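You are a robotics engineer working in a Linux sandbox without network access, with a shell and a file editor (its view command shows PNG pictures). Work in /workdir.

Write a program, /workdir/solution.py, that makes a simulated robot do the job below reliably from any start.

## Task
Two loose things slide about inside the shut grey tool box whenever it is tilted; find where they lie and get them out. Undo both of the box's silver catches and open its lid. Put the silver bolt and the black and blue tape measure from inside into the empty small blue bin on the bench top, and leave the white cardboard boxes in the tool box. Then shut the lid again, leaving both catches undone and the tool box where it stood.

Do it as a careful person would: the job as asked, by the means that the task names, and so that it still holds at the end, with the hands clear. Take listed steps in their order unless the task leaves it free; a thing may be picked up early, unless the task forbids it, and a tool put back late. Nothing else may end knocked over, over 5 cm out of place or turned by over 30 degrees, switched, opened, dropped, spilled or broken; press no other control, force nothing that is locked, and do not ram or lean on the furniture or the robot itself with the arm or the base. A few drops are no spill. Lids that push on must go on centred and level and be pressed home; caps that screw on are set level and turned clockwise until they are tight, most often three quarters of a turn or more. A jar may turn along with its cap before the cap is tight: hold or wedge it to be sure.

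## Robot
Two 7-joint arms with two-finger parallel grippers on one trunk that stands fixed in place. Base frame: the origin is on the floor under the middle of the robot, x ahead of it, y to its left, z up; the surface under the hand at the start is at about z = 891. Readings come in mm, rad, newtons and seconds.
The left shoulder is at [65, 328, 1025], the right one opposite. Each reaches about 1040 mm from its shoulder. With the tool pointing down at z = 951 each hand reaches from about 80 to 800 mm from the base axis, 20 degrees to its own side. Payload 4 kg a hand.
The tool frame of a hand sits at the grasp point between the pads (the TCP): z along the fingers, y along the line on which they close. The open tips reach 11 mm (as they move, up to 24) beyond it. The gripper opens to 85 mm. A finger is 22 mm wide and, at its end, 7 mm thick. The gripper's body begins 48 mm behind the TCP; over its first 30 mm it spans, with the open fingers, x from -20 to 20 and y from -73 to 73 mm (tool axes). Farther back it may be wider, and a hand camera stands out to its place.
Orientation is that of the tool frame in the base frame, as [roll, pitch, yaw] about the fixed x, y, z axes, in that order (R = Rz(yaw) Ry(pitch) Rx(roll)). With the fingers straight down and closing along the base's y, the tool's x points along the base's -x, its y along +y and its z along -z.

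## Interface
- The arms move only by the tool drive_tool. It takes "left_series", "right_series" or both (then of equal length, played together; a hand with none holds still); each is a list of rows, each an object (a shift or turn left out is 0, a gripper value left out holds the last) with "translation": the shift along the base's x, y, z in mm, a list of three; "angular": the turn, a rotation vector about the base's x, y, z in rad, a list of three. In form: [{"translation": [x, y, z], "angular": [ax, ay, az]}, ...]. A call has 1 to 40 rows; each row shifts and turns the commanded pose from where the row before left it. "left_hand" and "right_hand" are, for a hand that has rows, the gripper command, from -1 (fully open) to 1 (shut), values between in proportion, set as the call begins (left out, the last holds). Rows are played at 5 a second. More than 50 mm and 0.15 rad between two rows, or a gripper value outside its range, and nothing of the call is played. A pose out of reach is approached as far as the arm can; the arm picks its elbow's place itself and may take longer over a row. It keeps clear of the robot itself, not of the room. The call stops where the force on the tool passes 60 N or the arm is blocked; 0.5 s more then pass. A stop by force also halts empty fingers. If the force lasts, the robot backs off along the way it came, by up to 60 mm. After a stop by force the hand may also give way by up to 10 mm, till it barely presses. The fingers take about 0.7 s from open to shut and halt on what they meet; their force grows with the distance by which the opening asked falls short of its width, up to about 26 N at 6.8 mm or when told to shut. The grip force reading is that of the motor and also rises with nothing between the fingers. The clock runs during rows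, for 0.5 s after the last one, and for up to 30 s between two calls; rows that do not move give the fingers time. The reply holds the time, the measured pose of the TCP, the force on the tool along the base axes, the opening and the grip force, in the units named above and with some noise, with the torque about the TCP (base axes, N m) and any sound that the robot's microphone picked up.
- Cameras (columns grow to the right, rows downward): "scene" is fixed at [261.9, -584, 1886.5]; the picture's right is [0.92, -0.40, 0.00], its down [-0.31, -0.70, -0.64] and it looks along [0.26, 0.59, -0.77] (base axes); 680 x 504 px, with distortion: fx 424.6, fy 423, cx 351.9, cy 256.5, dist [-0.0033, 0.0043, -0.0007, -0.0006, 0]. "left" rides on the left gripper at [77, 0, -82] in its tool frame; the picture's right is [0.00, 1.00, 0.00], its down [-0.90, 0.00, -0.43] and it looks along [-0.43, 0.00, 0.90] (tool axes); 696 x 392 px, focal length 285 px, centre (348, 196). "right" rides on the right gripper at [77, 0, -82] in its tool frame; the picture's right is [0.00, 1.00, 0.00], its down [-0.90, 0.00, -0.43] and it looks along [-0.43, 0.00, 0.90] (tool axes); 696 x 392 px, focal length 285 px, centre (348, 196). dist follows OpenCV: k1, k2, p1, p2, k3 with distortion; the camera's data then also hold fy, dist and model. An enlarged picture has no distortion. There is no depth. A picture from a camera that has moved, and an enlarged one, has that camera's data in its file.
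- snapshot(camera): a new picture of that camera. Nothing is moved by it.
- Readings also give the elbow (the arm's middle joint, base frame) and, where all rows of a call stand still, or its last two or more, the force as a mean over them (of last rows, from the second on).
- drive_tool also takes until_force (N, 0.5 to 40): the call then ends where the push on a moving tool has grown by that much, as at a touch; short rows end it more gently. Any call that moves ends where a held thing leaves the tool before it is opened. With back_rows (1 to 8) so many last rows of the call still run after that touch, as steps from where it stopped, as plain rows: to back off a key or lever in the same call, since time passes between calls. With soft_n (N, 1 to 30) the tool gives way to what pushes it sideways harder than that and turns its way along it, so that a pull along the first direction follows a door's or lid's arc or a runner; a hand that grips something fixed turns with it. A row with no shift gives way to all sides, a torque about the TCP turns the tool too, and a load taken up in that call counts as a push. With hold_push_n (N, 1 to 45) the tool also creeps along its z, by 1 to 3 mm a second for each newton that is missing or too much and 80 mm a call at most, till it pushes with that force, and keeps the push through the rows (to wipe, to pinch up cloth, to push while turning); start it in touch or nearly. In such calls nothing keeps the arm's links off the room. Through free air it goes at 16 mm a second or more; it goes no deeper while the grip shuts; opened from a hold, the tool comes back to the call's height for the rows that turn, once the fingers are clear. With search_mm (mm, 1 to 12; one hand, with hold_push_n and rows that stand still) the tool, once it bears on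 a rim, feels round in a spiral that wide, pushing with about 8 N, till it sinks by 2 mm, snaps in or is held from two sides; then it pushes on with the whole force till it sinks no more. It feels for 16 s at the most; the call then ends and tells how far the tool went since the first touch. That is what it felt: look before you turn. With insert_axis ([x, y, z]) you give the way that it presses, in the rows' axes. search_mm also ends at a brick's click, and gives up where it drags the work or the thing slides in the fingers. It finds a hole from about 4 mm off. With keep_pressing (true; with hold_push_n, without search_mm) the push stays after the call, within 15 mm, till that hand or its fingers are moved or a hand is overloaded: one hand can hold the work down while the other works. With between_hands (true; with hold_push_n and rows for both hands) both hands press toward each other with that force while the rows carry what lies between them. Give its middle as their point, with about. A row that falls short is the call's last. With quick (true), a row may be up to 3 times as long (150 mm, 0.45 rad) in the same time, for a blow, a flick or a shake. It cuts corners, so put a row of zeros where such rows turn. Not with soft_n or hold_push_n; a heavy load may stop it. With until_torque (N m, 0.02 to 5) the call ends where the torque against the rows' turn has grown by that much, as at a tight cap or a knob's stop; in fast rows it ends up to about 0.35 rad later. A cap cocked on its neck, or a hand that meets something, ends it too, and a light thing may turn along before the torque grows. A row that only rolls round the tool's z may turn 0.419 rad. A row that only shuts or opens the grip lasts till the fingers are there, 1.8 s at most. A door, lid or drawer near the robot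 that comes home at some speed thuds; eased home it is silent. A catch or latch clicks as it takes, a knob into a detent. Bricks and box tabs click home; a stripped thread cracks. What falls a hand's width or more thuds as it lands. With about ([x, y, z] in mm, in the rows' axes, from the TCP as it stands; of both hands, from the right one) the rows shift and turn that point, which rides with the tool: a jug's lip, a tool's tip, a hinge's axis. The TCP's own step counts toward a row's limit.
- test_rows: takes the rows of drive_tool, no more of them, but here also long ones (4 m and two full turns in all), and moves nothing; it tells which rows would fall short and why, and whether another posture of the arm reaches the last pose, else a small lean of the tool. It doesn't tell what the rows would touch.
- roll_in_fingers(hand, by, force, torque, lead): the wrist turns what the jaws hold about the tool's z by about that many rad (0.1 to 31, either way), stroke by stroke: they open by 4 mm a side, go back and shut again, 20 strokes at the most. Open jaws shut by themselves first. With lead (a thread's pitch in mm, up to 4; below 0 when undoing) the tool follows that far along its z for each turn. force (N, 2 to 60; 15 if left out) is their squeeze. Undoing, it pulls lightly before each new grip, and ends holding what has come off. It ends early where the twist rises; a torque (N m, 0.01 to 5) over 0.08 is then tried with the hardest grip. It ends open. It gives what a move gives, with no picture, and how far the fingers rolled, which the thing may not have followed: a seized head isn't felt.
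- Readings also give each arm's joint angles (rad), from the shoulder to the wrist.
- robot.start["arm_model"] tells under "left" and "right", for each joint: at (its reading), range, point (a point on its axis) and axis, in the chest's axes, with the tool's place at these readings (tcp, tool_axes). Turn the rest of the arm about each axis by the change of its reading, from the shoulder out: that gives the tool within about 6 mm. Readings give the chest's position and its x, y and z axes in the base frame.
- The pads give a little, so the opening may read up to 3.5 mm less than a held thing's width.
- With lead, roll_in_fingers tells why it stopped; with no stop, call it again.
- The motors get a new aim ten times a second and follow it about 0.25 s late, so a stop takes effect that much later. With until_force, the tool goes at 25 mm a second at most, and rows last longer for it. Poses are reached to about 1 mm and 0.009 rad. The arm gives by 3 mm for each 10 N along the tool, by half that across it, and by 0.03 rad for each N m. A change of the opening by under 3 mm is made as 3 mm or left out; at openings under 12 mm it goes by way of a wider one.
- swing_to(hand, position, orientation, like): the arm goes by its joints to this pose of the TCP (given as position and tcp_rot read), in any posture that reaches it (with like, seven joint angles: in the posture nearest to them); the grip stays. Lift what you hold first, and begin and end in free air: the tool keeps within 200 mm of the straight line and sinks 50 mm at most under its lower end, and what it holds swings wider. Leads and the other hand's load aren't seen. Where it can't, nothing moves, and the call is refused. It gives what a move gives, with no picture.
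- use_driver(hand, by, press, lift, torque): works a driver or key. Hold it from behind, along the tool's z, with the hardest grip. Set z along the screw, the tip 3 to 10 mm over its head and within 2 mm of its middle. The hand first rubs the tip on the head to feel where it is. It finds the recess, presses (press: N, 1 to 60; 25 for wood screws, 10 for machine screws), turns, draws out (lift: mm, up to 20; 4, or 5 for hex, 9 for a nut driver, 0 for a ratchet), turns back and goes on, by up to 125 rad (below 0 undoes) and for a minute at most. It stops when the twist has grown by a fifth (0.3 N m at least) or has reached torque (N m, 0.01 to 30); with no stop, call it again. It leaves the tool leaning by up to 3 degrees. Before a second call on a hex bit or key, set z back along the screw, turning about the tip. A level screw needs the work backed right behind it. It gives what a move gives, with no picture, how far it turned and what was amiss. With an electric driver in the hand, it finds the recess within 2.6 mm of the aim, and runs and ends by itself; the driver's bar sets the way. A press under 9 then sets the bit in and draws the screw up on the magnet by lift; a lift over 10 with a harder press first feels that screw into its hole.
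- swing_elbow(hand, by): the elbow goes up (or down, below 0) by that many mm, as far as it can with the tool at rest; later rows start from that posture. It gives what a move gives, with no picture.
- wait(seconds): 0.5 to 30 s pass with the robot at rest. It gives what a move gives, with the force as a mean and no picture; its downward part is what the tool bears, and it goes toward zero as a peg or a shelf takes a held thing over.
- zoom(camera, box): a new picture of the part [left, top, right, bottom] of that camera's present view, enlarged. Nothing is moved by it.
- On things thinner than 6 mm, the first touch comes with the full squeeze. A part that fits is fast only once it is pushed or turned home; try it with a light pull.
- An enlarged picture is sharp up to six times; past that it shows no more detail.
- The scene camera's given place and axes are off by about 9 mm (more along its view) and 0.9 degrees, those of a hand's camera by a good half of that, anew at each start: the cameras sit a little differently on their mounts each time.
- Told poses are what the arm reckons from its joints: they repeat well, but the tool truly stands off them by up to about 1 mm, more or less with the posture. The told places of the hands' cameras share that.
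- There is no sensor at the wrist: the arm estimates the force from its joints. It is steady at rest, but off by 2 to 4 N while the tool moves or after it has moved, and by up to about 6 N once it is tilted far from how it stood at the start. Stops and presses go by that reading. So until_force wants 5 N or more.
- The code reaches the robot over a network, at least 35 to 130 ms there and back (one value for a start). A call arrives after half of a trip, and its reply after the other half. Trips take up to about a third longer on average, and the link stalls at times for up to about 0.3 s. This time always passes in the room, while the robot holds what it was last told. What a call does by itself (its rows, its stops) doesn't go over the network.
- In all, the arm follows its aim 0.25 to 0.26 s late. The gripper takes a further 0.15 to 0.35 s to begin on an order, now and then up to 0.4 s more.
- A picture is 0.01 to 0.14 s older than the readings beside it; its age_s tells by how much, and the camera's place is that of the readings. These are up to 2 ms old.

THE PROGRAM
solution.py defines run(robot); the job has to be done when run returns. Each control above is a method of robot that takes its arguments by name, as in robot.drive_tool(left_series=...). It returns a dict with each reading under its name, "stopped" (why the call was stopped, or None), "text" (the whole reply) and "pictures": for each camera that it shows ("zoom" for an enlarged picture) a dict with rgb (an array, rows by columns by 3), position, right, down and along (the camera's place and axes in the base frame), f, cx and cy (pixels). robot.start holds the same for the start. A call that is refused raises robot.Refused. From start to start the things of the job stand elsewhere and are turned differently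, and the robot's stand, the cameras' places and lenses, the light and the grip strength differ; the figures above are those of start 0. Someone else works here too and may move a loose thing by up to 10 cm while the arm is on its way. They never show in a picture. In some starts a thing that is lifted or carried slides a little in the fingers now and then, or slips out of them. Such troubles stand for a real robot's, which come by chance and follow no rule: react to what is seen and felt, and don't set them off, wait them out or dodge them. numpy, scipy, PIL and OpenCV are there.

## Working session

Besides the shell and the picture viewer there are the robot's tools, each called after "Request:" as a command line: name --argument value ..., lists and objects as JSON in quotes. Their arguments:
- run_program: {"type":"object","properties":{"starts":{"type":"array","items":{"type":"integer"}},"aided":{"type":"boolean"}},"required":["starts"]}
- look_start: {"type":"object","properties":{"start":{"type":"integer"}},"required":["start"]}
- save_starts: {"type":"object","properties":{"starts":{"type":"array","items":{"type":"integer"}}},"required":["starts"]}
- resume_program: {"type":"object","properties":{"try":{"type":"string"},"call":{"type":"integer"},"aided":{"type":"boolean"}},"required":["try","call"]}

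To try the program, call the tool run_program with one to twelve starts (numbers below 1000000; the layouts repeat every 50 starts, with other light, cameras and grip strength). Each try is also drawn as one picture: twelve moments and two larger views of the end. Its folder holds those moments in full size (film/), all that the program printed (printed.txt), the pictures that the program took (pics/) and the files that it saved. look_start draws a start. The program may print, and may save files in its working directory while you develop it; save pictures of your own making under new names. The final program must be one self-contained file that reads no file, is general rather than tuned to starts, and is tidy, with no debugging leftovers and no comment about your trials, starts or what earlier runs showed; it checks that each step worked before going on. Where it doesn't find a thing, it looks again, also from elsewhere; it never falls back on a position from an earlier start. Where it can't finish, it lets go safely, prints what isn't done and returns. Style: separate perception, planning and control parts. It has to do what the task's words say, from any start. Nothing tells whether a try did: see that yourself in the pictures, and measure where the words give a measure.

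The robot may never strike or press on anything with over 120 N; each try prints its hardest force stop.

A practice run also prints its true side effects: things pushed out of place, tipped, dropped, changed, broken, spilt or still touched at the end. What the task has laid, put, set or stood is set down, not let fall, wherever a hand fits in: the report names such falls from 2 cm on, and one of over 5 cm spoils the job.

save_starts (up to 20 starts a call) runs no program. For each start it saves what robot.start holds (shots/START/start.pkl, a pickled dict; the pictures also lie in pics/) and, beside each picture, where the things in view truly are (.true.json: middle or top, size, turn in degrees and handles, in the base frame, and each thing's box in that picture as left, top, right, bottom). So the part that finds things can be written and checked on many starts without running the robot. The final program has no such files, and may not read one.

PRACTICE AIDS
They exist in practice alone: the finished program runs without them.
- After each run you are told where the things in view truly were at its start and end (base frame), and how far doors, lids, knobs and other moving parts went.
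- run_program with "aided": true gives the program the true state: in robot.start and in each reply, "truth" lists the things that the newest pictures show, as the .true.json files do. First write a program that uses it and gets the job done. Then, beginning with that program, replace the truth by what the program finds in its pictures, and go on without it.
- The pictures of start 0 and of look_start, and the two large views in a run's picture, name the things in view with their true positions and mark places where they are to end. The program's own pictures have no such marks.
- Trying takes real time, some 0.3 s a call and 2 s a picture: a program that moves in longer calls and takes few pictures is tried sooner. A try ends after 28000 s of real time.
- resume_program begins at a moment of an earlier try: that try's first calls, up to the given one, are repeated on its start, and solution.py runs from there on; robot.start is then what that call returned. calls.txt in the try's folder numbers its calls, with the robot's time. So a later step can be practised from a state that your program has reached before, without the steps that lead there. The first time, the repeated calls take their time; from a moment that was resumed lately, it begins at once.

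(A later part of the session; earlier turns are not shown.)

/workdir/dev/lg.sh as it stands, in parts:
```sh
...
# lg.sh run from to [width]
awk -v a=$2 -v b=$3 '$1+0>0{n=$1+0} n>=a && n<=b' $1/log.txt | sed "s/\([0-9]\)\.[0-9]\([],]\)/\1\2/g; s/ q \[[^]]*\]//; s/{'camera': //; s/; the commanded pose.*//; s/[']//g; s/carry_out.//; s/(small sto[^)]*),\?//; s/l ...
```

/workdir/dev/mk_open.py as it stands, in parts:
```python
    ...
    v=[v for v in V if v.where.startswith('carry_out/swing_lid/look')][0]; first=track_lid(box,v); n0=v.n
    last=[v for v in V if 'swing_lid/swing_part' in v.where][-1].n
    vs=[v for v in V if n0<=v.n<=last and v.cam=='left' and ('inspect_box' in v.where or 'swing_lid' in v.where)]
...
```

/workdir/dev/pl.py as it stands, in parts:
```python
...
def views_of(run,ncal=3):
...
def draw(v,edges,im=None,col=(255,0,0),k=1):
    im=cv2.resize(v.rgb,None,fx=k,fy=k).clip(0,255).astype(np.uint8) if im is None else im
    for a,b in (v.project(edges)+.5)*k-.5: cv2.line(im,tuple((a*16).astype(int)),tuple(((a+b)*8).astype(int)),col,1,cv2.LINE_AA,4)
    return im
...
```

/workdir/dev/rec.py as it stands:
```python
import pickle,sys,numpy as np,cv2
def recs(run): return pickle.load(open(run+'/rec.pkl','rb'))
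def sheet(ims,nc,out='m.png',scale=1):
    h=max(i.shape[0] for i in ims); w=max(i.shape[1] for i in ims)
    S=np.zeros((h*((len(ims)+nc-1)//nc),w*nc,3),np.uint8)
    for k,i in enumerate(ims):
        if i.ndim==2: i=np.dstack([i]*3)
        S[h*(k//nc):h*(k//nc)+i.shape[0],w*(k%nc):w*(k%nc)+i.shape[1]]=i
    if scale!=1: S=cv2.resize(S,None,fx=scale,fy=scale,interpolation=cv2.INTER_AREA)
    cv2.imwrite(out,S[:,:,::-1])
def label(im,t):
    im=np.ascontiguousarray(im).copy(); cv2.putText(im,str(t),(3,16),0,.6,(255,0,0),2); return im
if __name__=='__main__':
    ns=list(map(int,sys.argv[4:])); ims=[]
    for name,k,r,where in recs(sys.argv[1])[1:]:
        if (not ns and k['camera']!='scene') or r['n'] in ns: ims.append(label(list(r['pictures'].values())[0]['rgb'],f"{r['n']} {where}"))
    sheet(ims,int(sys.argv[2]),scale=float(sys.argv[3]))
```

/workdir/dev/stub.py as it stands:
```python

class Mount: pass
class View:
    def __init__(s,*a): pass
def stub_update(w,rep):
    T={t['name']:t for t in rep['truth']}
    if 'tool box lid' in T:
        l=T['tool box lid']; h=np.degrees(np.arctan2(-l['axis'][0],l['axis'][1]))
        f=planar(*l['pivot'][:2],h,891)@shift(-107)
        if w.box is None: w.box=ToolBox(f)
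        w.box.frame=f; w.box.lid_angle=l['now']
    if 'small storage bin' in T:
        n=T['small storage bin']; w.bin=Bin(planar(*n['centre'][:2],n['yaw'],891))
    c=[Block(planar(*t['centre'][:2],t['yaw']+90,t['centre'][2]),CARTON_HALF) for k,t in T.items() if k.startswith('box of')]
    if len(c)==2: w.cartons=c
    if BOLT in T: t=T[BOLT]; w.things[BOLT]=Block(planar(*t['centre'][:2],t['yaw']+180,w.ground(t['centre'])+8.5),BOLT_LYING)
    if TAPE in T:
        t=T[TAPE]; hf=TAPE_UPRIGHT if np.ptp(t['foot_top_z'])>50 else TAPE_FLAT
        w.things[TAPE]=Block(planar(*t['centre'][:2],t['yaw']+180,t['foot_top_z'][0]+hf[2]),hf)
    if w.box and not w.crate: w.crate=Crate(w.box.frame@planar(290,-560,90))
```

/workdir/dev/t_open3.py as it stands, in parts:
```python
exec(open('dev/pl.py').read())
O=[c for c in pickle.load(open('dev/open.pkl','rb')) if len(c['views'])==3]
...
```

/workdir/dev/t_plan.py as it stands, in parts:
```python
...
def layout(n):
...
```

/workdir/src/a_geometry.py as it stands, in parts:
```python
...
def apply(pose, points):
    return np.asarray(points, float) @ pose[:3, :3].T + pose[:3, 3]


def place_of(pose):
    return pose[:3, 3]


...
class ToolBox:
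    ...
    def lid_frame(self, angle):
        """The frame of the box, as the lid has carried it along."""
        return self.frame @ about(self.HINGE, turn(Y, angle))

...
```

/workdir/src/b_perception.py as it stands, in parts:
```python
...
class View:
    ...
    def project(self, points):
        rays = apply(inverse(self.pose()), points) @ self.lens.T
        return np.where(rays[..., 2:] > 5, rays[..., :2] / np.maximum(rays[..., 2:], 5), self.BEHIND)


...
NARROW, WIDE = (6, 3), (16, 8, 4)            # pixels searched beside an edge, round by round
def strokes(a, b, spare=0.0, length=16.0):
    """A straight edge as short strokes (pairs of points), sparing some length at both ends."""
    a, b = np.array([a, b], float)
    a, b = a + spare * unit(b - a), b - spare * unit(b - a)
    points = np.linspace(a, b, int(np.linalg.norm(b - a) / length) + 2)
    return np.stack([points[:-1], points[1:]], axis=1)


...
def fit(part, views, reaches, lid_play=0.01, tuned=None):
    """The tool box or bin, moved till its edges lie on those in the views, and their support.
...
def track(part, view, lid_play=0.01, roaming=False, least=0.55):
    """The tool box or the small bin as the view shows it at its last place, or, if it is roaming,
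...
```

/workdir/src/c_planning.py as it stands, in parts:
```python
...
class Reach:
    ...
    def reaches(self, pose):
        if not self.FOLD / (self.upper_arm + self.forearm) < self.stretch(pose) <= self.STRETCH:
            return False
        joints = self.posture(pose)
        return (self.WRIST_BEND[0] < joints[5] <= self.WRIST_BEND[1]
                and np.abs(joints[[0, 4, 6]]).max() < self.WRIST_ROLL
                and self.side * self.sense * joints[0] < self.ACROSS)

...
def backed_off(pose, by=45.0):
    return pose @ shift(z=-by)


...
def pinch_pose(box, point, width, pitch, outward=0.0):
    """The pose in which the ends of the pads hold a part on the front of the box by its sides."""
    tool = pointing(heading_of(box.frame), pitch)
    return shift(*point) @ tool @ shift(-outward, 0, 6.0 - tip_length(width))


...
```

Request:
run_program --starts '[601,602,603,609,613,616,620,625,626,627,630,631]' --aided true

```text
start 601: the program ran to its end; ended at 358 s after 170 calls; force stops 0; side effects: none; picture: runs/027_start601/film.png
truly, at the start (base frame, mm): left tool box catch middle [534.0, 310.0, 1009.0], turned to 0.0 degrees (shut 0.0, open 80.0); right tool box catch middle [534.0, 90.0, 1009.0], turned to 0.0 degrees (shut 0.0, open 80.0); tool box lid middle [648.0, 200.0, 1057.0], turned to -0.0 degrees (shut 0.0, open 105.0); small storage bin middle [470.0, -388.0, 966.0], turned 10.0 degrees; tool box middle [653.0, 200.0, 954.0], turned -90.0 degrees
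truly, at the end (base frame, mm): left tool box catch middle [516.0, 308.0, 979.0], turned to 80.0 degrees (shut 0.0, open 80.0); right tool box catch middle [518.0, 88.0, 979.0], turned to 80.0 degrees (shut 0.0, open 80.0); tool box lid middle [645.0, 199.0, 1057.0], turned to -0.0 degrees (shut 0.0, open 105.0); bolt middle [469.0, -389.0, 904.0], turned -82.0 degrees; small storage bin middle [470.0, -388.0, 966.0], turned 10.0 degrees; tape measure middle [457.0, -313.0, 928.0], turned 100.0 degrees
truly, parts that move: left tool box catch turns from 0 (shut) to 80 (open) degrees: 0 at the start, 0 to 80 on the way, 80 at the end; right tool box catch turns from 0 (shut) to 80 (open) degrees: 0 at the start, 0 to 80 on the way, 80 at the end; tool box lid turns from 0 (shut) to 105 (open) degrees: -0 at the start, -0 to 105 on the way, -0 at the end
While trying to put the tape measure into the bin: the tape measure slipped out of the fingers.
All steps are done. The tool box stands 3 mm and 0 degrees from where it stood.

start 602: the program ran to its end; ended at 291 s after 154 calls; force stops 0; side effects: none; picture: runs/027_start602/film.png
truly, at the start (base frame, mm): left tool box catch middle [434.0, 310.0, 1009.0], turned to 0.0 degrees (shut 0.0, open 80.0); right tool box catch middle [434.0, 90.0, 1009.0], turned to 0.0 degrees (shut 0.0, open 80.0); tool box lid middle [548.0, 200.0, 1057.0], turned to -0.0 degrees (shut 0.0, open 105.0); small storage bin middle [345.0, -317.0, 966.0], turned 168.0 degrees; tool box middle [553.0, 200.0, 954.0], turned -90.0 degrees
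truly, at the end (base frame, mm): left tool box catch middle [419.0, 313.0, 979.0], turned to 80.0 degrees (shut 0.0, open 80.0); right tool box catch middle [417.0, 93.0, 979.0], turned to 80.0 degrees (shut 0.0, open 80.0); tool box lid middle [546.0, 202.0, 1057.0], turned to -0.0 degrees (shut 0.0, open 105.0); bolt middle [351.0, -286.0, 904.0], turned -104.0 degrees; small storage bin middle [345.0, -317.0, 966.0], turned 168.0 degrees; tape measure middle [337.0, -364.0, 928.0], turned -102.0 degrees
truly, parts that move: left tool box catch turns from 0 (shut) to 80 (open) degrees: 0 at the start, 0 to 80 on the way, 80 at the end; right tool box catch turns from 0 (shut) to 80 (open) degrees: 0 at the start, 0 to 80 on the way, 80 at the end; tool box lid turns from 0 (shut) to 105 (open) degrees: -0 at the start, -0 to 105 on the way, -0 at the end
While trying to put the bolt into the bin: the bolt slipped out of the fingers.
All steps are done. The tool box stands 2 mm and 1 degrees from where it stood.

start 603: the program ran to its end; ended at 265 s after 138 calls; force stops 0; side effects: none; picture: runs/027_start603/film.png
truly, at the start (base frame, mm): left tool box catch middle [434.0, 310.0, 1009.0], turned to 0.0 degrees (shut 0.0, open 80.0); right tool box catch middle [434.0, 90.0, 1009.0], turned to 0.0 degrees (shut 0.0, open 80.0); tool box lid middle [548.0, 200.0, 1057.0], turned to -0.0 degrees (shut 0.0, open 105.0); small storage bin middle [331.0, -326.0, 966.0], turned -3.0 degrees; tool box middle [553.0, 200.0, 954.0], turned -90.0 degrees
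truly, at the end (base frame, mm): left tool box catch middle [417.0, 309.0, 979.0], turned to 80.0 degrees (shut 0.0, open 80.0); right tool box catch middle [417.0, 89.0, 979.0], turned to 80.0 degrees (shut 0.0, open 80.0); tool box lid middle [545.0, 199.0, 1057.0], turned to -0.0 degrees (shut 0.0, open 105.0); bolt middle [332.0, -291.0, 904.0], turned -94.0 degrees; small storage bin middle [331.0, -326.0, 966.0], turned -3.0 degrees; tape measure middle [328.0, -375.0, 928.0], turned -93.0 degrees
truly, parts that move: left tool box catch turns from 0 (shut) to 80 (open) degrees: 0 at the start, 0 to 80 on the way, 80 at the end; right tool box catch turns from 0 (shut) to 80 (open) degrees: 0 at the start, 0 to 80 on the way, 80 at the end; tool box lid turns from 0 (shut) to 105 (open) degrees: -0 at the start, -0 to 105 on the way, -0 at the end
All steps are done. The tool box stands 4 mm and 0 degrees from where it stood.

start 609: the program ran to its end; ended at 312 s after 156 calls; force stops 0; side effects: none; picture: runs/027_start609/film.png
truly, at the start (base frame, mm): left tool box catch middle [484.0, 360.0, 1009.0], turned to 0.0 degrees (shut 0.0, open 80.0); right tool box catch middle [484.0, 140.0, 1009.0], turned to 0.0 degrees (shut 0.0, open 80.0); tool box lid middle [598.0, 250.0, 1057.0], turned to -0.0 degrees (shut 0.0, open 105.0); small storage bin middle [419.0, -169.0, 966.0], turned -5.0 degrees
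truly, at the end (base frame, mm): left tool box catch middle [467.0, 359.0, 979.0], turned to 80.0 degrees (shut 0.0, open 80.0); right tool box catch middle [467.0, 139.0, 979.0], turned to 79.8 degrees (shut 0.0, open 80.0); tool box lid middle [595.0, 249.0, 1057.0], turned to -0.0 degrees (shut 0.0, open 105.0); small storage bin middle [419.0, -169.0, 966.0], turned -5.0 degrees; tape measure middle [418.0, -214.0, 928.0], turned 65.0 degrees
truly, parts that move: left tool box catch turns from 0 (shut) to 80 (open) degrees: 0 at the start, 0 to 80 on the way, 80 at the end; right tool box catch turns from 0 (shut) to 80 (open) degrees: 0 at the start, 0 to 79.8 on the way, 79.8 at the end; tool box lid turns from 0 (shut) to 105 (open) degrees: -0 at the start, -0 to 105 on the way, -0 at the end
While trying to put the bolt into the bin: the bolt slipped out of the fingers.
All steps are done. The tool box stands 3 mm and 0 degrees from where it stood.

start 613: the program ran to its end; ended at 320 s after 169 calls; force stops 0; side effects: none; picture: runs/027_start613/film.png
truly, at the start (base frame, mm): left tool box catch middle [434.0, 360.0, 1009.0], turned to 0.0 degrees (shut 0.0, open 80.0); right tool box catch middle [434.0, 140.0, 1009.0], turned to 0.0 degrees (shut 0.0, open 80.0); tool box lid middle [548.0, 250.0, 1057.0], turned to -0.0 degrees (shut 0.0, open 105.0); small storage bin middle [352.0, -282.0, 966.0], turned -160.0 degrees; tool box middle [553.0, 250.0, 954.0], turned -90.0 degrees
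truly, at the end (base frame, mm): left tool box catch middle [417.0, 359.0, 979.0], turned to 80.0 degrees (shut 0.0, open 80.0); right tool box catch middle [418.0, 139.0, 979.0], turned to 80.0 degrees (shut 0.0, open 80.0); tool box lid middle [546.0, 249.0, 1057.0], turned to -0.0 degrees (shut 0.0, open 105.0); small storage bin middle [352.0, -282.0, 966.0], turned -160.0 degrees; tape measure middle [369.0, -327.0, 928.0], turned -69.0 degrees
truly, parts that move: left tool box catch turns from 0 (shut) to 80 (open) degrees: 0 at the start, 0 to 80 on the way, 80 at the end; right tool box catch turns from 0 (shut) to 80 (open) degrees: 0 at the start, 0 to 80 on the way, 80 at the end; tool box lid turns from 0 (shut) to 105 (open) degrees: -0 at the start, -0 to 105 on the way, -0 at the end
All steps are done. The tool box stands 2 mm and 0 degrees from where it stood.

start 616: the program ran to its end; ended at 293 s after 145 calls; force stops 0; side effects: none; picture: runs/027_start616/film.png
truly, at the start (base frame, mm): left tool box catch middle [534.0, 360.0, 1009.0], turned to 0.0 degrees (shut 0.0, open 80.0); right tool box catch middle [534.0, 140.0, 1009.0], turned to 0.0 degrees (shut 0.0, open 80.0); tool box lid middle [648.0, 250.0, 1057.0], turned to -0.0 degrees (shut 0.0, open 105.0); small storage bin middle [449.0, -365.0, 966.0], turned -168.0 degrees; tool box middle [653.0, 250.0, 954.0], turned -90.0 degrees
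truly, at the end (base frame, mm): left tool box catch middle [517.0, 362.0, 979.0], turned to 80.0 degrees (shut 0.0, open 80.0); right tool box catch middle [516.0, 142.0, 979.0], turned to 80.0 degrees (shut 0.0, open 80.0); tool box lid middle [645.0, 252.0, 1057.0], turned to -0.0 degrees (shut 0.0, open 105.0); bolt middle [446.0, -345.0, 904.0], turned -79.0 degrees; small storage bin middle [449.0, -365.0, 966.0], turned -168.0 degrees; tape measure middle [467.0, -441.0, 928.0], turned -78.0 degrees
truly, parts that move: left tool box catch turns from 0 (shut) to 80 (open) degrees: 0 at the start, 0 to 80 on the way, 80 at the end; right tool box catch turns from 0 (shut) to 80 (open) degrees: 0 at the start, 0 to 80 on the way, 80 at the end; tool box lid turns from 0 (shut) to 105 (open) degrees: -0 at the start, -0 to 105 on the way, -0 at the end
All steps are done. The tool box stands 2 mm and 0 degrees from where it stood.

start 620: the program ran to its end; ended at 411 s after 191 calls; force stops 0; side effects: none; picture: runs/027_start620/film.png
truly, at the start (base frame, mm): left tool box catch middle [477.0, 208.0, 1009.0], turned to 0.0 degrees (shut 0.0, open 80.0); right tool box catch middle [632.0, 52.0, 1009.0], turned to 0.0 degrees (shut 0.0, open 80.0); tool box lid middle [635.0, 210.0, 1057.0], turned to -0.0 degrees (shut 0.0, open 105.0); small storage bin middle [789.0, -242.0, 966.0], turned -128.0 degrees; tool box middle [639.0, 215.0, 954.0], turned -45.0 degrees
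truly, at the end (base frame, mm): left tool box catch middle [465.0, 196.0, 979.0], turned to 80.0 degrees (shut 0.0, open 80.0); right tool box catch middle [621.0, 41.0, 979.0], turned to 80.0 degrees (shut 0.0, open 80.0); tool box lid middle [634.0, 209.0, 1057.0], turned to -0.0 degrees (shut 0.0, open 105.0); bolt middle [825.0, -270.0, 904.0], turned -39.0 degrees; small storage bin middle [789.0, -242.0, 966.0], turned -128.0 degrees; tape measure middle [756.0, -218.0, 928.0], turned 162.0 degrees
truly, parts that move: left tool box catch turns from 0 (shut) to 80 (open) degrees: 0 at the start, 0 to 80 on the way, 80 at the end; right tool box catch turns from 0 (shut) to 80 (open) degrees: 0 at the start, 0 to 80 on the way, 80 at the end; tool box lid turns from 0 (shut) to 105 (open) degrees: -0 at the start, -0 to 105 on the way, -0 at the end
While trying to put the tape measure into the bin: the tape measure slipped out of the fingers.
All steps are done. The tool box stands 3 mm and 1 degrees from where it stood.

start 625: the program ran to its end; ended at 264 s after 139 calls; force stops 0; side effects: none; picture: runs/027_start625/film.png
truly, at the start (base frame, mm): left tool box catch middle [484.0, 310.0, 1009.0], turned to 0.0 degrees (shut 0.0, open 80.0); right tool box catch middle [484.0, 90.0, 1009.0], turned to 0.0 degrees (shut 0.0, open 80.0); tool box lid middle [598.0, 200.0, 1057.0], turned to -0.0 degrees (shut 0.0, open 105.0); small storage bin middle [430.0, -245.0, 966.0], turned -8.0 degrees; tool box middle [603.0, 200.0, 954.0], turned -90.0 degrees
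truly, at the end (base frame, mm): left tool box catch middle [469.0, 312.0, 979.0], turned to 80.0 degrees (shut 0.0, open 80.0); right tool box catch middle [468.0, 92.0, 979.0], turned to 80.0 degrees (shut 0.0, open 80.0); tool box lid middle [597.0, 201.0, 1057.0], turned to -0.0 degrees (shut 0.0, open 105.0); bolt middle [435.0, -214.0, 904.0], turned -99.0 degrees; small storage bin middle [430.0, -245.0, 966.0], turned -8.0 degrees; tape measure middle [425.0, -292.0, 928.0], turned -97.0 degrees
truly, parts that move: left tool box catch turns from 0 (shut) to 80 (open) degrees: 0 at the start, 0 to 80 on the way, 80 at the end; right tool box catch turns from 0 (shut) to 80 (open) degrees: 0 at the start, 0 to 80 on the way, 80 at the end; tool box lid turns from 0 (shut) to 105 (open) degrees: -0 at the start, -0 to 105 on the way, -0 at the end
All steps are done. The tool box stands 1 mm and 0 degrees from where it stood.

start 626: the program ran to its end; ended at 352 s after 182 calls; force stops 0; side effects: none; picture: runs/027_start626/film.png
truly, at the start (base frame, mm): left tool box catch middle [484.0, 310.0, 1009.0], turned to 0.0 degrees (shut 0.0, open 80.0); right tool box catch middle [484.0, 90.0, 1009.0], turned to 0.0 degrees (shut 0.0, open 80.0); tool box lid middle [598.0, 200.0, 1057.0], turned to -0.0 degrees (shut 0.0, open 105.0); small storage bin middle [412.0, -294.0, 966.0], turned 7.0 degrees; tool box middle [603.0, 200.0, 954.0], turned -90.0 degrees
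truly, at the end (base frame, mm): left tool box catch middle [466.0, 307.0, 979.0], turned to 80.0 degrees (shut 0.0, open 80.0); right tool box catch middle [467.0, 87.0, 979.0], turned to 80.0 degrees (shut 0.0, open 80.0); tool box lid middle [595.0, 197.0, 1057.0], turned to -0.0 degrees (shut 0.0, open 105.0); bolt middle [422.0, -344.0, 902.0], turned 74.0 degrees; small storage bin middle [412.0, -294.0, 966.0], turned 7.0 degrees; tape measure middle [405.0, -248.0, 928.0], turned -63.0 degrees
truly, parts that move: left tool box catch turns from 0 (shut) to 80 (open) degrees: 0 at the start, 0 to 80 on the way, 80 at the end; right tool box catch turns from 0 (shut) to 80 (open) degrees: 0 at the start, 0 to 80 on the way, 80 at the end; tool box lid turns from 0 (shut) to 105 (open) degrees: -0 at the start, -0 to 105 on the way, -0 at the end
While trying to put the bolt into the bin: the bolt slipped out of the fingers.
All steps are done. The tool box stands 3 mm and 1 degrees from where it stood.

start 627: the program ran to its end; ended at 282 s after 151 calls; force stops 0; side effects: none; picture: runs/027_start627/film.png
truly, at the start (base frame, mm): left tool box catch middle [123.0, 632.0, 1009.0], turned to 0.0 degrees (shut 0.0, open 80.0); right tool box catch middle [279.0, 477.0, 1009.0], turned to 0.0 degrees (shut 0.0, open 80.0); tool box lid middle [281.0, 635.0, 1057.0], turned to -0.0 degrees (shut 0.0, open 105.0); small storage bin middle [530.0, 126.0, 966.0], turned 37.0 degrees; tool box middle [285.0, 639.0, 954.0], turned -45.0 degrees
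truly, at the end (base frame, mm): left tool box catch middle [111.0, 624.0, 979.0], turned to 80.0 degrees (shut 0.0, open 80.0); right tool box catch middle [265.0, 466.0, 979.0], turned to 80.0 degrees (shut 0.0, open 80.0); tool box lid middle [280.0, 635.0, 1057.0], turned to -0.0 degrees (shut 0.0, open 105.0); bolt middle [506.0, 160.0, 904.0], turned 125.0 degrees; small storage bin middle [530.0, 126.0, 966.0], turned 36.0 degrees; tape measure middle [560.0, 87.0, 928.0], turned -74.0 degrees
truly, parts that move: left tool box catch turns from 0 (shut) to 80 (open) degrees: 0 at the start, 0 to 80 on the way, 80 at the end; right tool box catch turns from 0 (shut) to 80 (open) degrees: 0 at the start, 0 to 80 on the way, 80 at the end; tool box lid turns from 0 (shut) to 105 (open) degrees: -0 at the start, -0 to 105 on the way, -0 at the end
All steps are done. The tool box stands 2 mm and 1 degrees from where it stood.

start 630: the program ran to its end; ended at 260 s after 138 calls; force stops 0; side effects: none; picture: runs/027_start630/film.png
truly, at the start (base frame, mm): left tool box catch middle [534.0, 310.0, 1009.0], turned to 0.0 degrees (shut 0.0, open 80.0); right tool box catch middle [534.0, 90.0, 1009.0], turned to 0.0 degrees (shut 0.0, open 80.0); tool box lid middle [648.0, 200.0, 1057.0], turned to -0.0 degrees (shut 0.0, open 105.0); small storage bin middle [450.0, -260.0, 966.0], turned -165.0 degrees; tool box middle [653.0, 200.0, 954.0], turned -90.0 degrees
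truly, at the end (base frame, mm): left tool box catch middle [518.0, 312.0, 979.0], turned to 80.0 degrees (shut 0.0, open 80.0); right tool box catch middle [517.0, 92.0, 979.0], turned to 80.0 degrees (shut 0.0, open 80.0); tool box lid middle [646.0, 201.0, 1057.0], turned to -0.0 degrees (shut 0.0, open 105.0); small storage bin middle [450.0, -260.0, 966.0], turned -165.0 degrees; tape measure middle [466.0, -319.0, 928.0], turned -75.0 degrees
truly, parts that move: left tool box catch turns from 0 (shut) to 80 (open) degrees: 0 at the start, 0 to 80 on the way, 80 at the end; right tool box catch turns from 0 (shut) to 80 (open) degrees: 0 at the start, 0 to 80 on the way, 80 at the end; tool box lid turns from 0 (shut) to 105 (open) degrees: -0 at the start, -0 to 105 on the way, -0 at the end
All steps are done. The tool box stands 2 mm and 0 degrees from where it stood.

start 631: the program ran to its end; ended at 303 s after 154 calls; force stops 0; side effects: none; picture: runs/027_start631/film.png
truly, at the start (base frame, mm): left tool box catch middle [484.0, 310.0, 1009.0], turned to 0.0 degrees (shut 0.0, open 80.0); right tool box catch middle [484.0, 90.0, 1009.0], turned to 0.0 degrees (shut 0.0, open 80.0); tool box lid middle [598.0, 200.0, 1057.0], turned to -0.0 degrees (shut 0.0, open 105.0); small storage bin middle [400.0, -312.0, 966.0], turned -2.0 degrees; tool box middle [603.0, 200.0, 954.0], turned -90.0 degrees
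truly, at the end (base frame, mm): left tool box catch middle [466.0, 307.0, 979.0], turned to 80.0 degrees (shut 0.0, open 80.0); right tool box catch middle [468.0, 87.0, 979.0], turned to 80.0 degrees (shut 0.0, open 80.0); tool box lid middle [595.0, 198.0, 1057.0], turned to -0.0 degrees (shut 0.0, open 105.0); bolt middle [403.0, -284.0, 904.0], turned -93.0 degrees; small storage bin middle [400.0, -312.0, 966.0], turned -2.0 degrees; tape measure middle [398.0, -363.0, 928.0], turned -92.0 degrees
truly, parts that move: left tool box catch turns from 0 (shut) to 80 (open) degrees: 0 at the start, 0 to 80 on the way, 80 at the end; right tool box catch turns from 0 (shut) to 80 (open) degrees: 0 at the start, 0 to 80 on the way, 80 at the end; tool box lid turns from 0 (shut) to 105 (open) degrees: -0 at the start, -0 to 105 on the way, -0 at the end
While trying to put the tape measure into the bin: the tape measure slipped out of the fingers.
All steps are done. The tool box stands 2 mm and 1 degrees from where it stood.
```

```bash
cd /workdir; python3 dev/sum.py 027 | cut -c1-230; for s in 601 602 609 620 626 631; do grep -B2 -A8 "left the tool" runs/027_start$s/log.txt | grep -v travel.follow.*gap.[2-8] | sed "s/\([0-9]\)\.[0-9]\([],]\)/\1\2/g; s/ q \[[^]]*\]//; s/{'camera': //; s/[']//g; s/carry_out.//; s/(small sto[^)]*),\?//" | grep -v "^bolt\|^tape\|^track\|release" | cut -c1-170; echo; done
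```

```text
027_start601 Fmax 6 elb 1 bin moved 0 [1, 76] l9.5/0.4 r32.0/0.5 116:['heard: thud', 'stopped in row 19 (right hand): the held thing left the tool; the command r32.0/0.2
027_start602 Fmax 11 elb 1 bin moved 0 [32, 48] l9.9/0.1 l9.6/0.2 l32.0/0.3
027_start603 Fmax 16 elb 1 bin moved 0 [35, 49] l9.6/0.0 l32.0/0.4
027_start609 Fmax 7 elb 3 bin moved 0 [44, 45] l9.5/0.5 l9.5/0.3 l32.0/0.3
027_start613 Fmax 15 elb 0 bin moved 0 [47, 48] l9.6/0.3 l31.9/0.3
027_start616 Fmax 14 elb 1 bin moved 0 [20, 78] l9.4/0.0 l31.8/0.3
027_start620 Fmax 8 elb 2 bin moved 0 [46, 41] l9.5/0.2 r9.5/0.7 l32.0/0.3 134:['heard: thud', 'stopped in row 12 (left hand): the held thing left the tool; the commande r32.0/0.0
027_start625 Fmax 10 elb 2 bin moved 0 [31, 47] l9.7/0.1 l32.0/0.0 130:['heard: thud']
027_start626 Fmax 15 elb 2 bin moved 0 [51, 47] l9.7/0.2 78:['heard: thud', 'stopped in row 13 (left hand): the held thing left the tool; the commande r9.7/0.4 l31.9/0.1
027_start627 Fmax 19 elb 6 bin moved 0 [42, 49] l9.6/0.3 l32.0/0.1 141:['heard: thud', "stopped in row 15 (left hand): the force on the tool changed by as much a
027_start630 Fmax 12 elb 1 bin moved 0 [29, 61] l9.6/0.5 l32.0/0.2
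027_start631 Fmax 11 elb 1 bin moved 0 [28, 51] l9.6/0.4 l31.9/0.3 l31.9/0.5
113 move/pick_up/set_gap r t 244.3 [649, 233, 936] F [1, -1, 0] gap 32.0 37.6 
114 move/pick_up/follow r t 248.8 [459, 185, 1143] F [0, -0, -3] gap 32.0 38.0 
116 move/set_down/hover/travel/follow r t 253.5 [471, -177, 1144] F [-1, -0, 1] gap 0.0 30.8 [heard: thud, stopped in row 19 (right hand): the held thing left the tool; t
121 is_in_bin/find/look_for/look_at/look/picture right} [(bolt, [469, -389, 904], -82, 0),  (tape meas, [479, -133, 924], -179, 1)]

74 move/pick_up/follow l t 134.4 [552, 150, 921] F [-0, 0, 1] gap 42.2 0.1 
75 move/pick_up/set_gap l t 136.3 [552, 150, 922] F [-0, 0, 1] gap 9.9 20.5 
76 move/pick_up/follow l t 137.7 [552, 150, 1040] F [0, 2, 0] gap 0.0 16.1 [stopped in row 5 (left hand): the held thing left the tool; the commanded pose is now the meas
80 is_in_bin/find/take_stock/inspect_box/look_at/look/picture left} [(bolt, [554, 149, 904], -102, 0),  (tape meas, [549, 241, 928], -90, 1)]

74 move/pick_up/follow l t 143.8 [601, 200, 920] F [0, 2, 0] gap 42.5 0.0 
75 move/pick_up/set_gap l t 145.2 [601, 200, 921] F [0, 2, 0] gap 9.5 21.8 
76 move/pick_up/follow l t 146.7 [601, 200, 1024] F [1, -0, 1] gap 0.0 18.2 [stopped in row 5 (left hand): the held thing left the tool; the commanded pose is now the mea
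80 is_in_bin/find/take_stock/inspect_box/look_at/look/picture left} [(bolt, [600, 199, 903], -88, 60),  (tape meas, [599, 291, 928], -90, 1)]

131 move/pick_up/set_gap l t 280.5 [603, 243, 937] F [-2, -0, 0] gap 32.0 26.6 
132 move/pick_up/follow l t 284.8 [470, 110, 1145] F [0, 0, -0] gap 32.0 26.8 
134 move/set_down/hover/travel/follow l t 287.8 [635, -69, 1144] F [-0, 0, -1] gap 0.0 20.6 [heard: thud, stopped in row 12 (left hand): the held thing left the tool; the
139 is_in_bin/find/look_for/look_at/look/picture left} [(bolt, [825, -270, 904], -39, 0),  (tape meas, [613, -46, 924], -42, 1)]
140 move/look_for/look_at/activate/unwind/follow l t 301.3 [194, 621, 1355] F [-1, -2, -1] gap 48.3 0.1 
141 move/look_for/look_at/activate/unwind/swing l t 304.1 [195, 620, 1354] F [-2, -1, -1] gap 48.3 0.1 

75 move/pick_up/set_gap l t 139.3 [601, 150, 924] F [-0, -1, 0] gap 9.7 26.9 
76 move/pick_up/follow l t 143.5 [410, 163, 1131] F [-2, 0, -0] gap 9.7 26.9 
78 move/set_down/hover/travel/follow l t 146.7 [410, -132, 1131] F [-0, -0, -0] gap 0.0 19.2 [heard: thud, stopped in row 13 (left hand): the held thing left the tool; th
83 is_in_bin/find/look_for/look_at/look/picture left} [(bolt, [549, -115, 898], 8, 60), ]
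87 is_in_bin/find/look_for/look_at/look/picture left} [(bolt, [549, -115, 898], 8, 60),  (tape meas, [599, 241, 928], -90, 1)]

102 move/pick_up/follow l t 201.1 [599, 244, 938] F [1, -1, 0] gap 64.3 0.0 
103 move/pick_up/set_gap l t 202.7 [600, 244, 938] F [1, -1, 0] gap 31.9 38.2 
104 move/pick_up/follow l t 204.2 [600, 244, 1030] F [2, 0, -0] gap 0.0 30.2 [stopped in row 4 (left hand): the held thing left the tool; the commanded pose is now the me
108 is_in_bin/find/take_stock/inspect_box/look_at/look/picture left} [ (tape meas, [600, 241, 928], -90, 1)]
```

```bash
cd /workdir && cat > dev/lid.py <<'EOF'
import glob,re,sys,numpy as np
for run in sorted(sum([glob.glob(f'runs/{p}*') for p in sys.argv[1:]],[])):
    o=[]
    for l in open(run+'/log.txt'):
        m=re.match(r'(\d+) (\S+) ([lr]) t \S+ \[(.*?)\] F \[(.*?)\] gap (\S+) (\S+)',l)
        if m and 'lead_lid' in m[2]:
            p=np.array(eval(m[4])); F=np.array(eval(m[5])); g=m[7]
            o.append(f"z{p[2]:.0f} F{F[0]:.0f},{F[1]:.0f},{F[2]:.0f}"+(f" g{m[6]}" if abs(float(m[6])-70)>.4 else '')+(' THUD' if 'thud' in l else '')+(' stop' if 'stopped' in l else ''))
        elif m and 'swing_lid' in m[2] and 'thud' in l: o.append('THUD@'+m[2][-8:])
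    print(run[-3:],g,' | '.join(o))
EOF
python3 dev/lid.py 027
```

```text
601 18.5 z1054 F-3,5,-2 | z1247 F-2,4,-2 | z1243 F-3,4,-3 | z1244 F-0,5,0 | z1065 F-0,2,-0 | z1039 F-4,2,3 stop
602 11.9 z1055 F-1,4,-4 | z1248 F-1,1,-11 | z1245 F-2,2,-11 | z1243 F2,-3,-1 | z1064 F-2,2,-2 | z1042 F-2,1,1 g69.6 stop
603 14.6 z1056 F-2,2,-5 | z1247 F-1,2,-6 | z1243 F-4,0,-15 | z1244 F1,2,-2 | z1064 F2,1,-4 | z1039 F-1,1,0 stop
609 12.3 z1054 F0,5,-2 | z1248 F1,4,-0 | z1244 F1,4,-1 | z1244 F3,2,1 | z1063 F4,5,-3 | z1040 F-2,2,2 stop
613 20.9 z1054 F-3,0,-3 | z1246 F-2,1,-13 | z1242 F-3,-1,-15 | z1246 F1,-1,0 | z1065 F1,0,-2 | z1040 F-4,-3,1 stop
616 14.6 z1055 F-0,-3,-5 | z1246 F1,-2,-10 | z1242 F-0,0,-14 | z1244 F3,-2,-2 | z1065 F1,-1,-2 | z1041 F1,1,-2 stop
620 16.3 z1054 F-5,-1,-5 | z1245 F-3,0,-6 | z1241 F-4,0,-7 | z1244 F-2,4,-3 | z1065 F-1,5,-4 | z1039 F-2,-0,-1 stop
625 26.6 z1054 F-4,-5,-4 | z1247 F-2,-3,-2 | z1242 F-2,-3,-4 | z1246 F4,-4,-0 | z1065 F4,-4,-3 | z1036 F1,-1,10 THUD
626 16.0 z1056 F-4,4,-1 | z1248 F-2,3,-10 | z1244 F-4,7,-13 | z1245 F1,8,2 | z1064 F-0,7,-3 | z1041 F-5,3,1 stop
627 0.1 z1054 F-4,0,-5 | z1243 F-3,0,-19 | z1242 F-4,-1,-15 | z1243 F2,0,-4 | z1065 F-3,-2,-1 | z1045 F-4,-4,1 g65.5 THUD stop
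630 17.6 z1057 F0,3,-2 | z1248 F1,2,-6 | z1243 F-2,-1,-9 | z1246 F2,-1,1 | z1067 F5,-2,0 | z1039 F1,2,12
631 22.4 z1057 F2,-2,-3 | z1248 F3,1,-4 | z1244 F1,1,-11 | z1246 F4,2,-0 | z1066 F7,3,-2 | z1038 F3,1,8
```

```bash
cd /workdir && export OMP_NUM_THREADS=1 OPENBLAS_NUM_THREADS=1 && cat > dev/t_lid.py <<'EOF'
exec(open('dev/t_plan.py').read().split("def desc")[0])
seen=set()
for n in range(50):
    w,R=layout(n); b=w.box; key=tuple(place_of(b.frame)[:2].round(-1))
    if key in seen: continue
    seen.add(key); r=R[0]
    def ok(a,p):
        q=pinch_pose(b,apply(b.lid_frame(a),b.TAB_GRIP),70,p); return r.reaches(q) and r.reaches(backed_off(q))
    print(n,key,*[(a,min(P),max(P)) for a in (0,30,60,99,105) for P in [[p for p in range(-10,91,2) if ok(a,p)]]])
def sim(th0,th1,t0,dr=0,L=15.5,T=3,depth=6,R0=14):
    # lid frame: r out of the face, t toward the lid's top. pad axis = (-cos th, sin th)
    t=t0; areas=[]; ths=np.radians(np.linspace(th0,th1,60)); tab=np.float32([(0,-T),(L,-T),(L,T),(0,T)])
    for th in ths:
        z=np.array([-np.cos(th),np.sin(th)]); x=np.array([z[1],-z[0]]); G=np.array([R0+dr,t])
        pad=np.float32([G+depth*z+11*x,G+depth*z-11*x,G-30*z-11*x,G-30*z+11*x])
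        a,P=cv2.intersectConvexConvex(tab,pad); areas.append(a)
        if a<=0: return 'lost at %.0f'%np.degrees(th)
        C=P.reshape(-1,2).mean(0); t+=(C[0]-G[0])*(ths[1]-ths[0])
    return 'drift %.1f area %.0f %.0f %.0f'%(t-t0,areas[0],min(areas),areas[-1])
for L in (12,13,14,15.5): print(L,[sim(53,-52,0,dr,L) for dr in (-1,0,1)])
EOF
python3 dev/t_lid.py
```

```text
0 (np.float64(650.0), np.float64(150.0)) (0, -10, 60) (30, 2, 76) (60, 24, 84) (99, 42, 86) (105, 46, 86)
1 (np.float64(650.0), np.float64(200.0)) (0, -10, 58) (30, 2, 74) (60, 22, 80) (99, 42, 82) (105, 44, 82)
2 (np.float64(550.0), np.float64(200.0)) (0, -10, 50) (30, -6, 70) (60, 12, 84) (99, 30, 82) (105, 32, 82)
4 (np.float64(600.0), np.float64(200.0)) (0, -10, 54) (30, -2, 72) (60, 16, 82) (99, 36, 82) (105, 38, 82)
5 (np.float64(600.0), np.float64(250.0)) (0, -10, 52) (30, -4, 70) (60, 14, 78) (99, 34, 78) (105, 36, 78)
8 (np.float64(600.0), np.float64(150.0)) (0, -10, 60) (30, -2, 76) (60, 18, 86) (99, 38, 86) (105, 40, 86)
13 (np.float64(550.0), np.float64(250.0)) (0, -10, 46) (30, -6, 66) (60, 10, 80) (99, 28, 78) (105, 30, 78)
15 (np.float64(650.0), np.float64(250.0)) (0, -10, 54) (30, 0, 70) (60, 20, 76) (99, 40, 78) (105, 42, 78)
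20 (np.float64(640.0), np.float64(210.0)) (0, -10, 82) (30, 6, 90) (60, 32, 90) (99, 46, 90) (105, 46, 90)
27 (np.float64(280.0), np.float64(640.0)) (0, -10, 36) (30, -10, 54) (60, 6, 78) (99, 16, 78) (105, 18, 78)
28 (np.float64(550.0), np.float64(150.0)) (0, -10, 56) (30, -4, 76) (60, 12, 88) (99, 32, 86) (105, 34, 86)
12 ['drift 6.9 area 52 6 6', 'drift 7.9 area 46 1 1', 'lost at -48']
13 ['drift 6.0 area 58 14 14', 'drift 6.9 area 52 6 6', 'drift 7.9 area 46 1 1']
14 ['drift 5.1 area 64 26 26', 'drift 6.0 area 58 14 14', 'drift 6.9 area 52 6 6']
15.5 ['drift 4.0 area 73 43 43', 'drift 4.7 area 67 31 31', 'drift 5.5 area 61 20 20']
```

```bash
cd /workdir && export OMP_NUM_THREADS=1 OPENBLAS_NUM_THREADS=1 && cat > dev/t_tab.py <<'EOF'
exec(open('dev/pl.py').read())
ims=[]
for run in ('runs/027_start627','runs/027_start630'):
    V,cams=views_of(run)
    sv=[v for v in V if 'survey' in v.where and v.cam=='left'][1:]
    box=replace(sv[-1].w.box,lid_angle=0.0)
    box,_=fit(box,sv,WIDE); box,_=fit(box,sv,NARROW,tuned=cams['left'])
    for v,a in zip([v for v in V if 'swing_lid/swing_part' in v.where],(0,105)):
        b=track(replace(box,lid_angle=a),v); F=b.lid_frame(a); k=5
        im=draw(v,apply(F,np.concatenate([strokes((-120,-35,z),(-120,35,z),0,6) for z in (129,135)]+[strokes((-105,y,z),(-120,y,z),0,3) for z in (129,135) for y in (-35,35)])),k=k)
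        im=draw(v,apply(F,np.concatenate([strokes((-105,-55,z),(-105,55,z),0,6) for z in (124,135)])),im,(0,255,0),k=k)
        u=(v.project(apply(F,(-112,0,132)))*k).astype(int); ims.append(im[u[1]-130:u[1]+130,u[0]-350:u[0]+350])
sheet(ims,2)
EOF
python3 dev/t_tab.py
```

```text
(no output)
```

View /workdir/m.png

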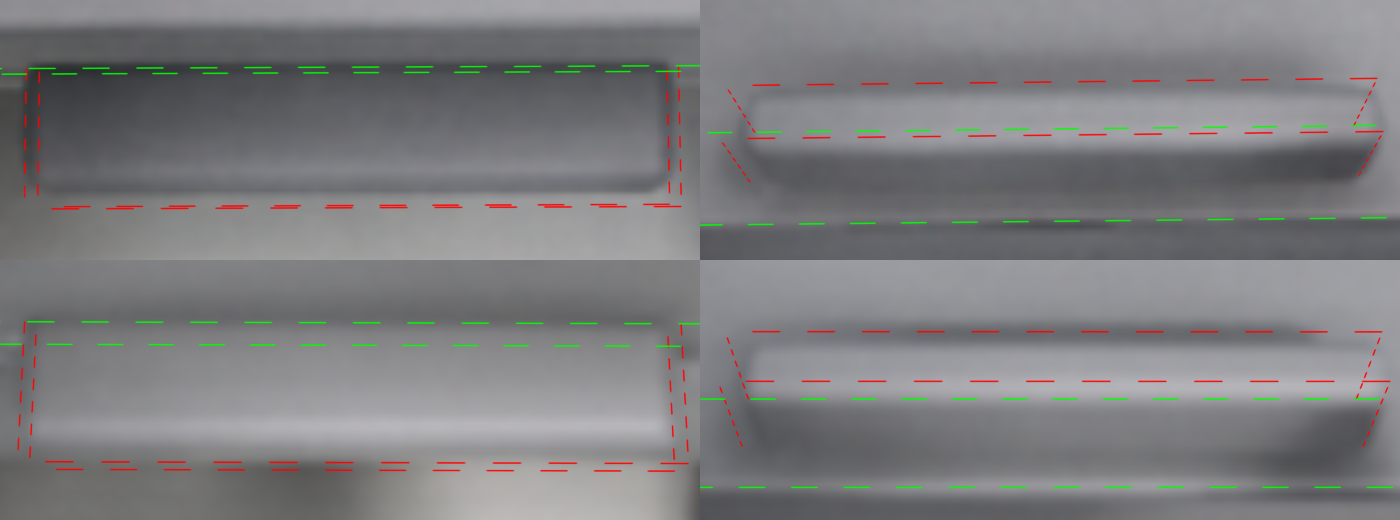

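```bash
cd /workdir && cat > dev/t_lid2.py <<'EOF'
import numpy as np,cv2
def sim(th0,th1,t0,prof,dr=0,L=14,T=3):
    t=t0; areas=[]; ths=np.radians(np.linspace(th0,th1,60)); tab=np.float32([(0,-T),(L,-T),(L,T),(0,T)])
    for th in ths:
        z=np.array([-np.cos(th),np.sin(th)]); x=np.array([z[1],-z[0]]); G=np.array([prof(th)+dr,t])
        pad=np.float32([G+11*x,G-11*x,G-36*z-11*x,G-36*z+11*x])
        a,P=cv2.intersectConvexConvex(tab,pad); areas.append(a)
        if a<=0: return '   lost   '
        C=P.reshape(-1,2).mean(0); t+=(C[0]-G[0])*(ths[1]-ths[0])
    return '%2.0f>%2.0f %4.1f'%(areas[0],areas[-1],t)
old=lambda th:14-6*np.cos(th)
new=lambda th:1.8+11*abs(np.sin(th))
for name,prof in (('old',old),('new',new)):
    for th0,th1 in ((53,-52),(61,-52),(56,-36),(50,-40),(35,-54)):
        for t0 in (4.8,2,0,-2):
            print(name,th0,th1,'t0 %4.1f'%t0,' | '.join(sim(th0,th1,t0,prof,dr) for dr in (-1,0,1,2,3,4)))
EOF
python3 dev/t_lid2.py
```

```text
old 53 -52 t0  4.8 64>25  0.3 | 58>14  1.2 | 52> 6  2.1 | 46> 1  3.0 |    lost    |    lost   
old 53 -52 t0  2.0 44>49 -2.8 | 38>37 -2.0 | 32>25 -1.2 | 26>14 -0.3 | 20> 5  0.7 | 15> 1  1.7
old 53 -52 t0  0.0 28>63 -4.6 | 22>53 -3.9 | 16>40 -3.1 | 12>28 -2.3 |  8>15 -1.3 |  5> 6 -0.3
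old 53 -52 t0 -2.0 13>70 -6.4 |  9>62 -5.6 |  6>52 -4.8 |  3>42 -4.1 |  1>30 -3.3 |  0>17 -2.3
old 61 -52 t0  4.8 68>22  0.7 | 62>11  1.7 | 56> 4  2.6 | 50> 0  3.6 |    lost    |    lost   
old 61 -52 t0  2.0 45>50 -2.9 | 39>37 -2.0 | 33>25 -1.1 | 27>12 -0.0 | 22> 4  1.1 | 17> 0  2.2
old 61 -52 t0  0.0 24>64 -4.8 | 19>53 -3.9 | 15>40 -3.1 | 11>27 -2.2 |  8>14 -1.1 |  5> 5  0.1
old 61 -52 t0 -2.0  9>71 -6.7 |  6>63 -5.8 |  4>53 -4.9 |  2>42 -4.1 |  1>29 -3.2 |  0>16 -2.1
old 56 -36 t0  4.8 66>29  1.3 | 60>20  2.0 | 54>11  2.8 | 48> 4  3.7 | 42> 0  4.5 |    lost   
old 56 -36 t0  2.0 44>46 -2.5 | 38>36 -1.7 | 32>27 -0.9 | 26>17 -0.1 | 20> 8  0.8 | 15> 2  1.8
old 56 -36 t0  0.0 26>56 -4.9 | 21>46 -4.0 | 16>37 -3.1 | 11>27 -2.3 |  8>17 -1.4 |  5> 8 -0.4
old 56 -36 t0 -2.0 11>64 -6.9 |  8>56 -6.1 |  5>46 -5.3 |  3>37 -4.5 |  1>27 -3.6 |  0>17 -2.7
old 50 -40 t0  4.8 63>29  0.8 | 57>20  1.5 | 51>10  2.3 | 45> 4  3.1 | 39> 0  3.9 |    lost   
old 50 -40 t0  2.0 43>46 -2.5 | 37>36 -1.7 | 31>26 -1.0 | 25>17 -0.3 | 19> 8  0.6 | 14> 2  1.5
old 50 -40 t0  0.0 29>57 -4.7 | 23>47 -3.9 | 17>37 -3.1 | 12>27 -2.3 |  8>17 -1.5 |  5> 8 -0.6
old 50 -40 t0 -2.0 15>65 -6.5 | 11>57 -5.9 |  7>48 -5.2 |  4>38 -4.4 |  2>28 -3.5 |  0>17 -2.7
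old 35 -54 t0  4.8 56>27  0.0 | 50>16  0.8 | 44> 7  1.5 | 38> 2  2.3 | 32> 0  3.1 |    lost   
old 35 -54 t0  2.0 44>46 -2.3 | 38>35 -1.7 | 32>24 -1.0 | 26>13 -0.3 | 20> 6  0.5 | 14> 1  1.3
old 35 -54 t0  0.0 35>60 -3.9 | 29>49 -3.4 | 23>38 -2.7 | 17>27 -2.1 | 12>15 -1.3 |  6> 7 -0.4
old 35 -54 t0 -2.0 27>68 -5.4 | 21>59 -4.8 | 15>50 -4.2 |  9>40 -3.7 |  5>29 -3.1 |  2>17 -2.3
new 53 -52 t0  4.8 63>38 -1.4 | 57>25 -0.6 | 51>14  0.3 | 45> 6  1.2 | 39> 1  2.0 |    lost   
new 53 -52 t0  2.0 42>60 -4.3 | 36>50 -3.7 | 30>38 -2.9 | 24>25 -2.1 | 19>14 -1.1 | 14> 5 -0.2
new 53 -52 t0  0.0 26>69 -6.1 | 21>60 -5.4 | 15>50 -4.6 | 11>40 -3.9 |  7>28 -3.1 |  4>15 -2.2
new 53 -52 t0 -2.0 12>70 -8.2 |  8>64 -7.3 |  5>57 -6.4 |  3>49 -5.6 |  1>40 -4.8 |  0>29 -4.1
new 61 -52 t0  4.8 66>34 -1.0 | 60>22 -0.1 | 54>11  0.8 | 48> 4  1.8 | 42> 0  2.7 |    lost   
new 61 -52 t0  2.0 43>61 -4.4 | 37>49 -3.6 | 31>36 -2.8 | 26>23 -1.8 | 20>11 -0.7 | 16> 4  0.3
new 61 -52 t0  0.0 22>69 -6.3 | 18>60 -5.4 | 14>50 -4.6 | 10>39 -3.8 |  7>26 -2.9 |  4>13 -1.8
new 61 -52 t0 -2.0  8>69 -8.5 |  5>64 -7.5 |  3>58 -6.5 |  2>49 -5.6 |  1>39 -4.7 |  0>28 -3.9
new 56 -36 t0  4.8 64>43 -0.6 | 58>34  0.1 | 52>24  0.9 | 46>15  1.7 | 40> 6  2.5 | 34> 2  3.3
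new 56 -36 t0  2.0 42>59 -4.4 | 36>50 -3.6 | 30>40 -2.8 | 24>31 -2.0 | 19>21 -1.1 | 14>11 -0.2
new 56 -36 t0  0.0 25>69 -6.6 | 19>60 -5.9 | 14>50 -5.0 | 10>41 -4.2 |  7>31 -3.3 |  4>21 -2.5
new 56 -36 t0 -2.0 10>70 -8.7 |  7>65 -7.8 |  4>58 -7.1 |  2>50 -6.3 |  1>41 -5.5 |  0>31 -4.7
new 50 -40 t0  4.8 62>42 -1.1 | 56>32 -0.4 | 50>23  0.3 | 44>13  1.1 | 38> 5  1.9 | 32> 1  2.7
new 50 -40 t0  2.0 43>59 -4.4 | 37>49 -3.6 | 31>39 -2.9 | 25>30 -2.1 | 19>20 -1.4 | 14>10 -0.5
new 50 -40 t0  0.0 29>68 -6.3 | 23>60 -5.7 | 17>50 -5.0 | 12>40 -4.2 |  8>30 -3.4 |  5>20 -2.6
new 50 -40 t0 -2.0 15>70 -8.4 | 10>64 -7.6 |  7>57 -6.9 |  4>49 -6.1 |  2>41 -5.5 |  0>31 -4.7
new 35 -54 t0  4.8 62>39 -1.6 | 56>27 -0.9 | 50>16 -0.2 | 44> 8  0.5 | 38> 3  1.3 | 32> 0  2.1
new 35 -54 t0  2.0 50>58 -3.8 | 44>47 -3.3 | 38>36 -2.7 | 32>25 -2.0 | 26>14 -1.2 | 20> 6 -0.5
new 35 -54 t0  0.0 41>66 -5.3 | 35>58 -4.7 | 29>48 -4.2 | 23>38 -3.6 | 17>28 -3.1 | 11>16 -2.3
new 35 -54 t0 -2.0 33>71 -7.0 | 27>64 -6.4 | 21>56 -5.7 | 15>48 -5.1 |  9>39 -4.5 |  5>29 -3.9
```

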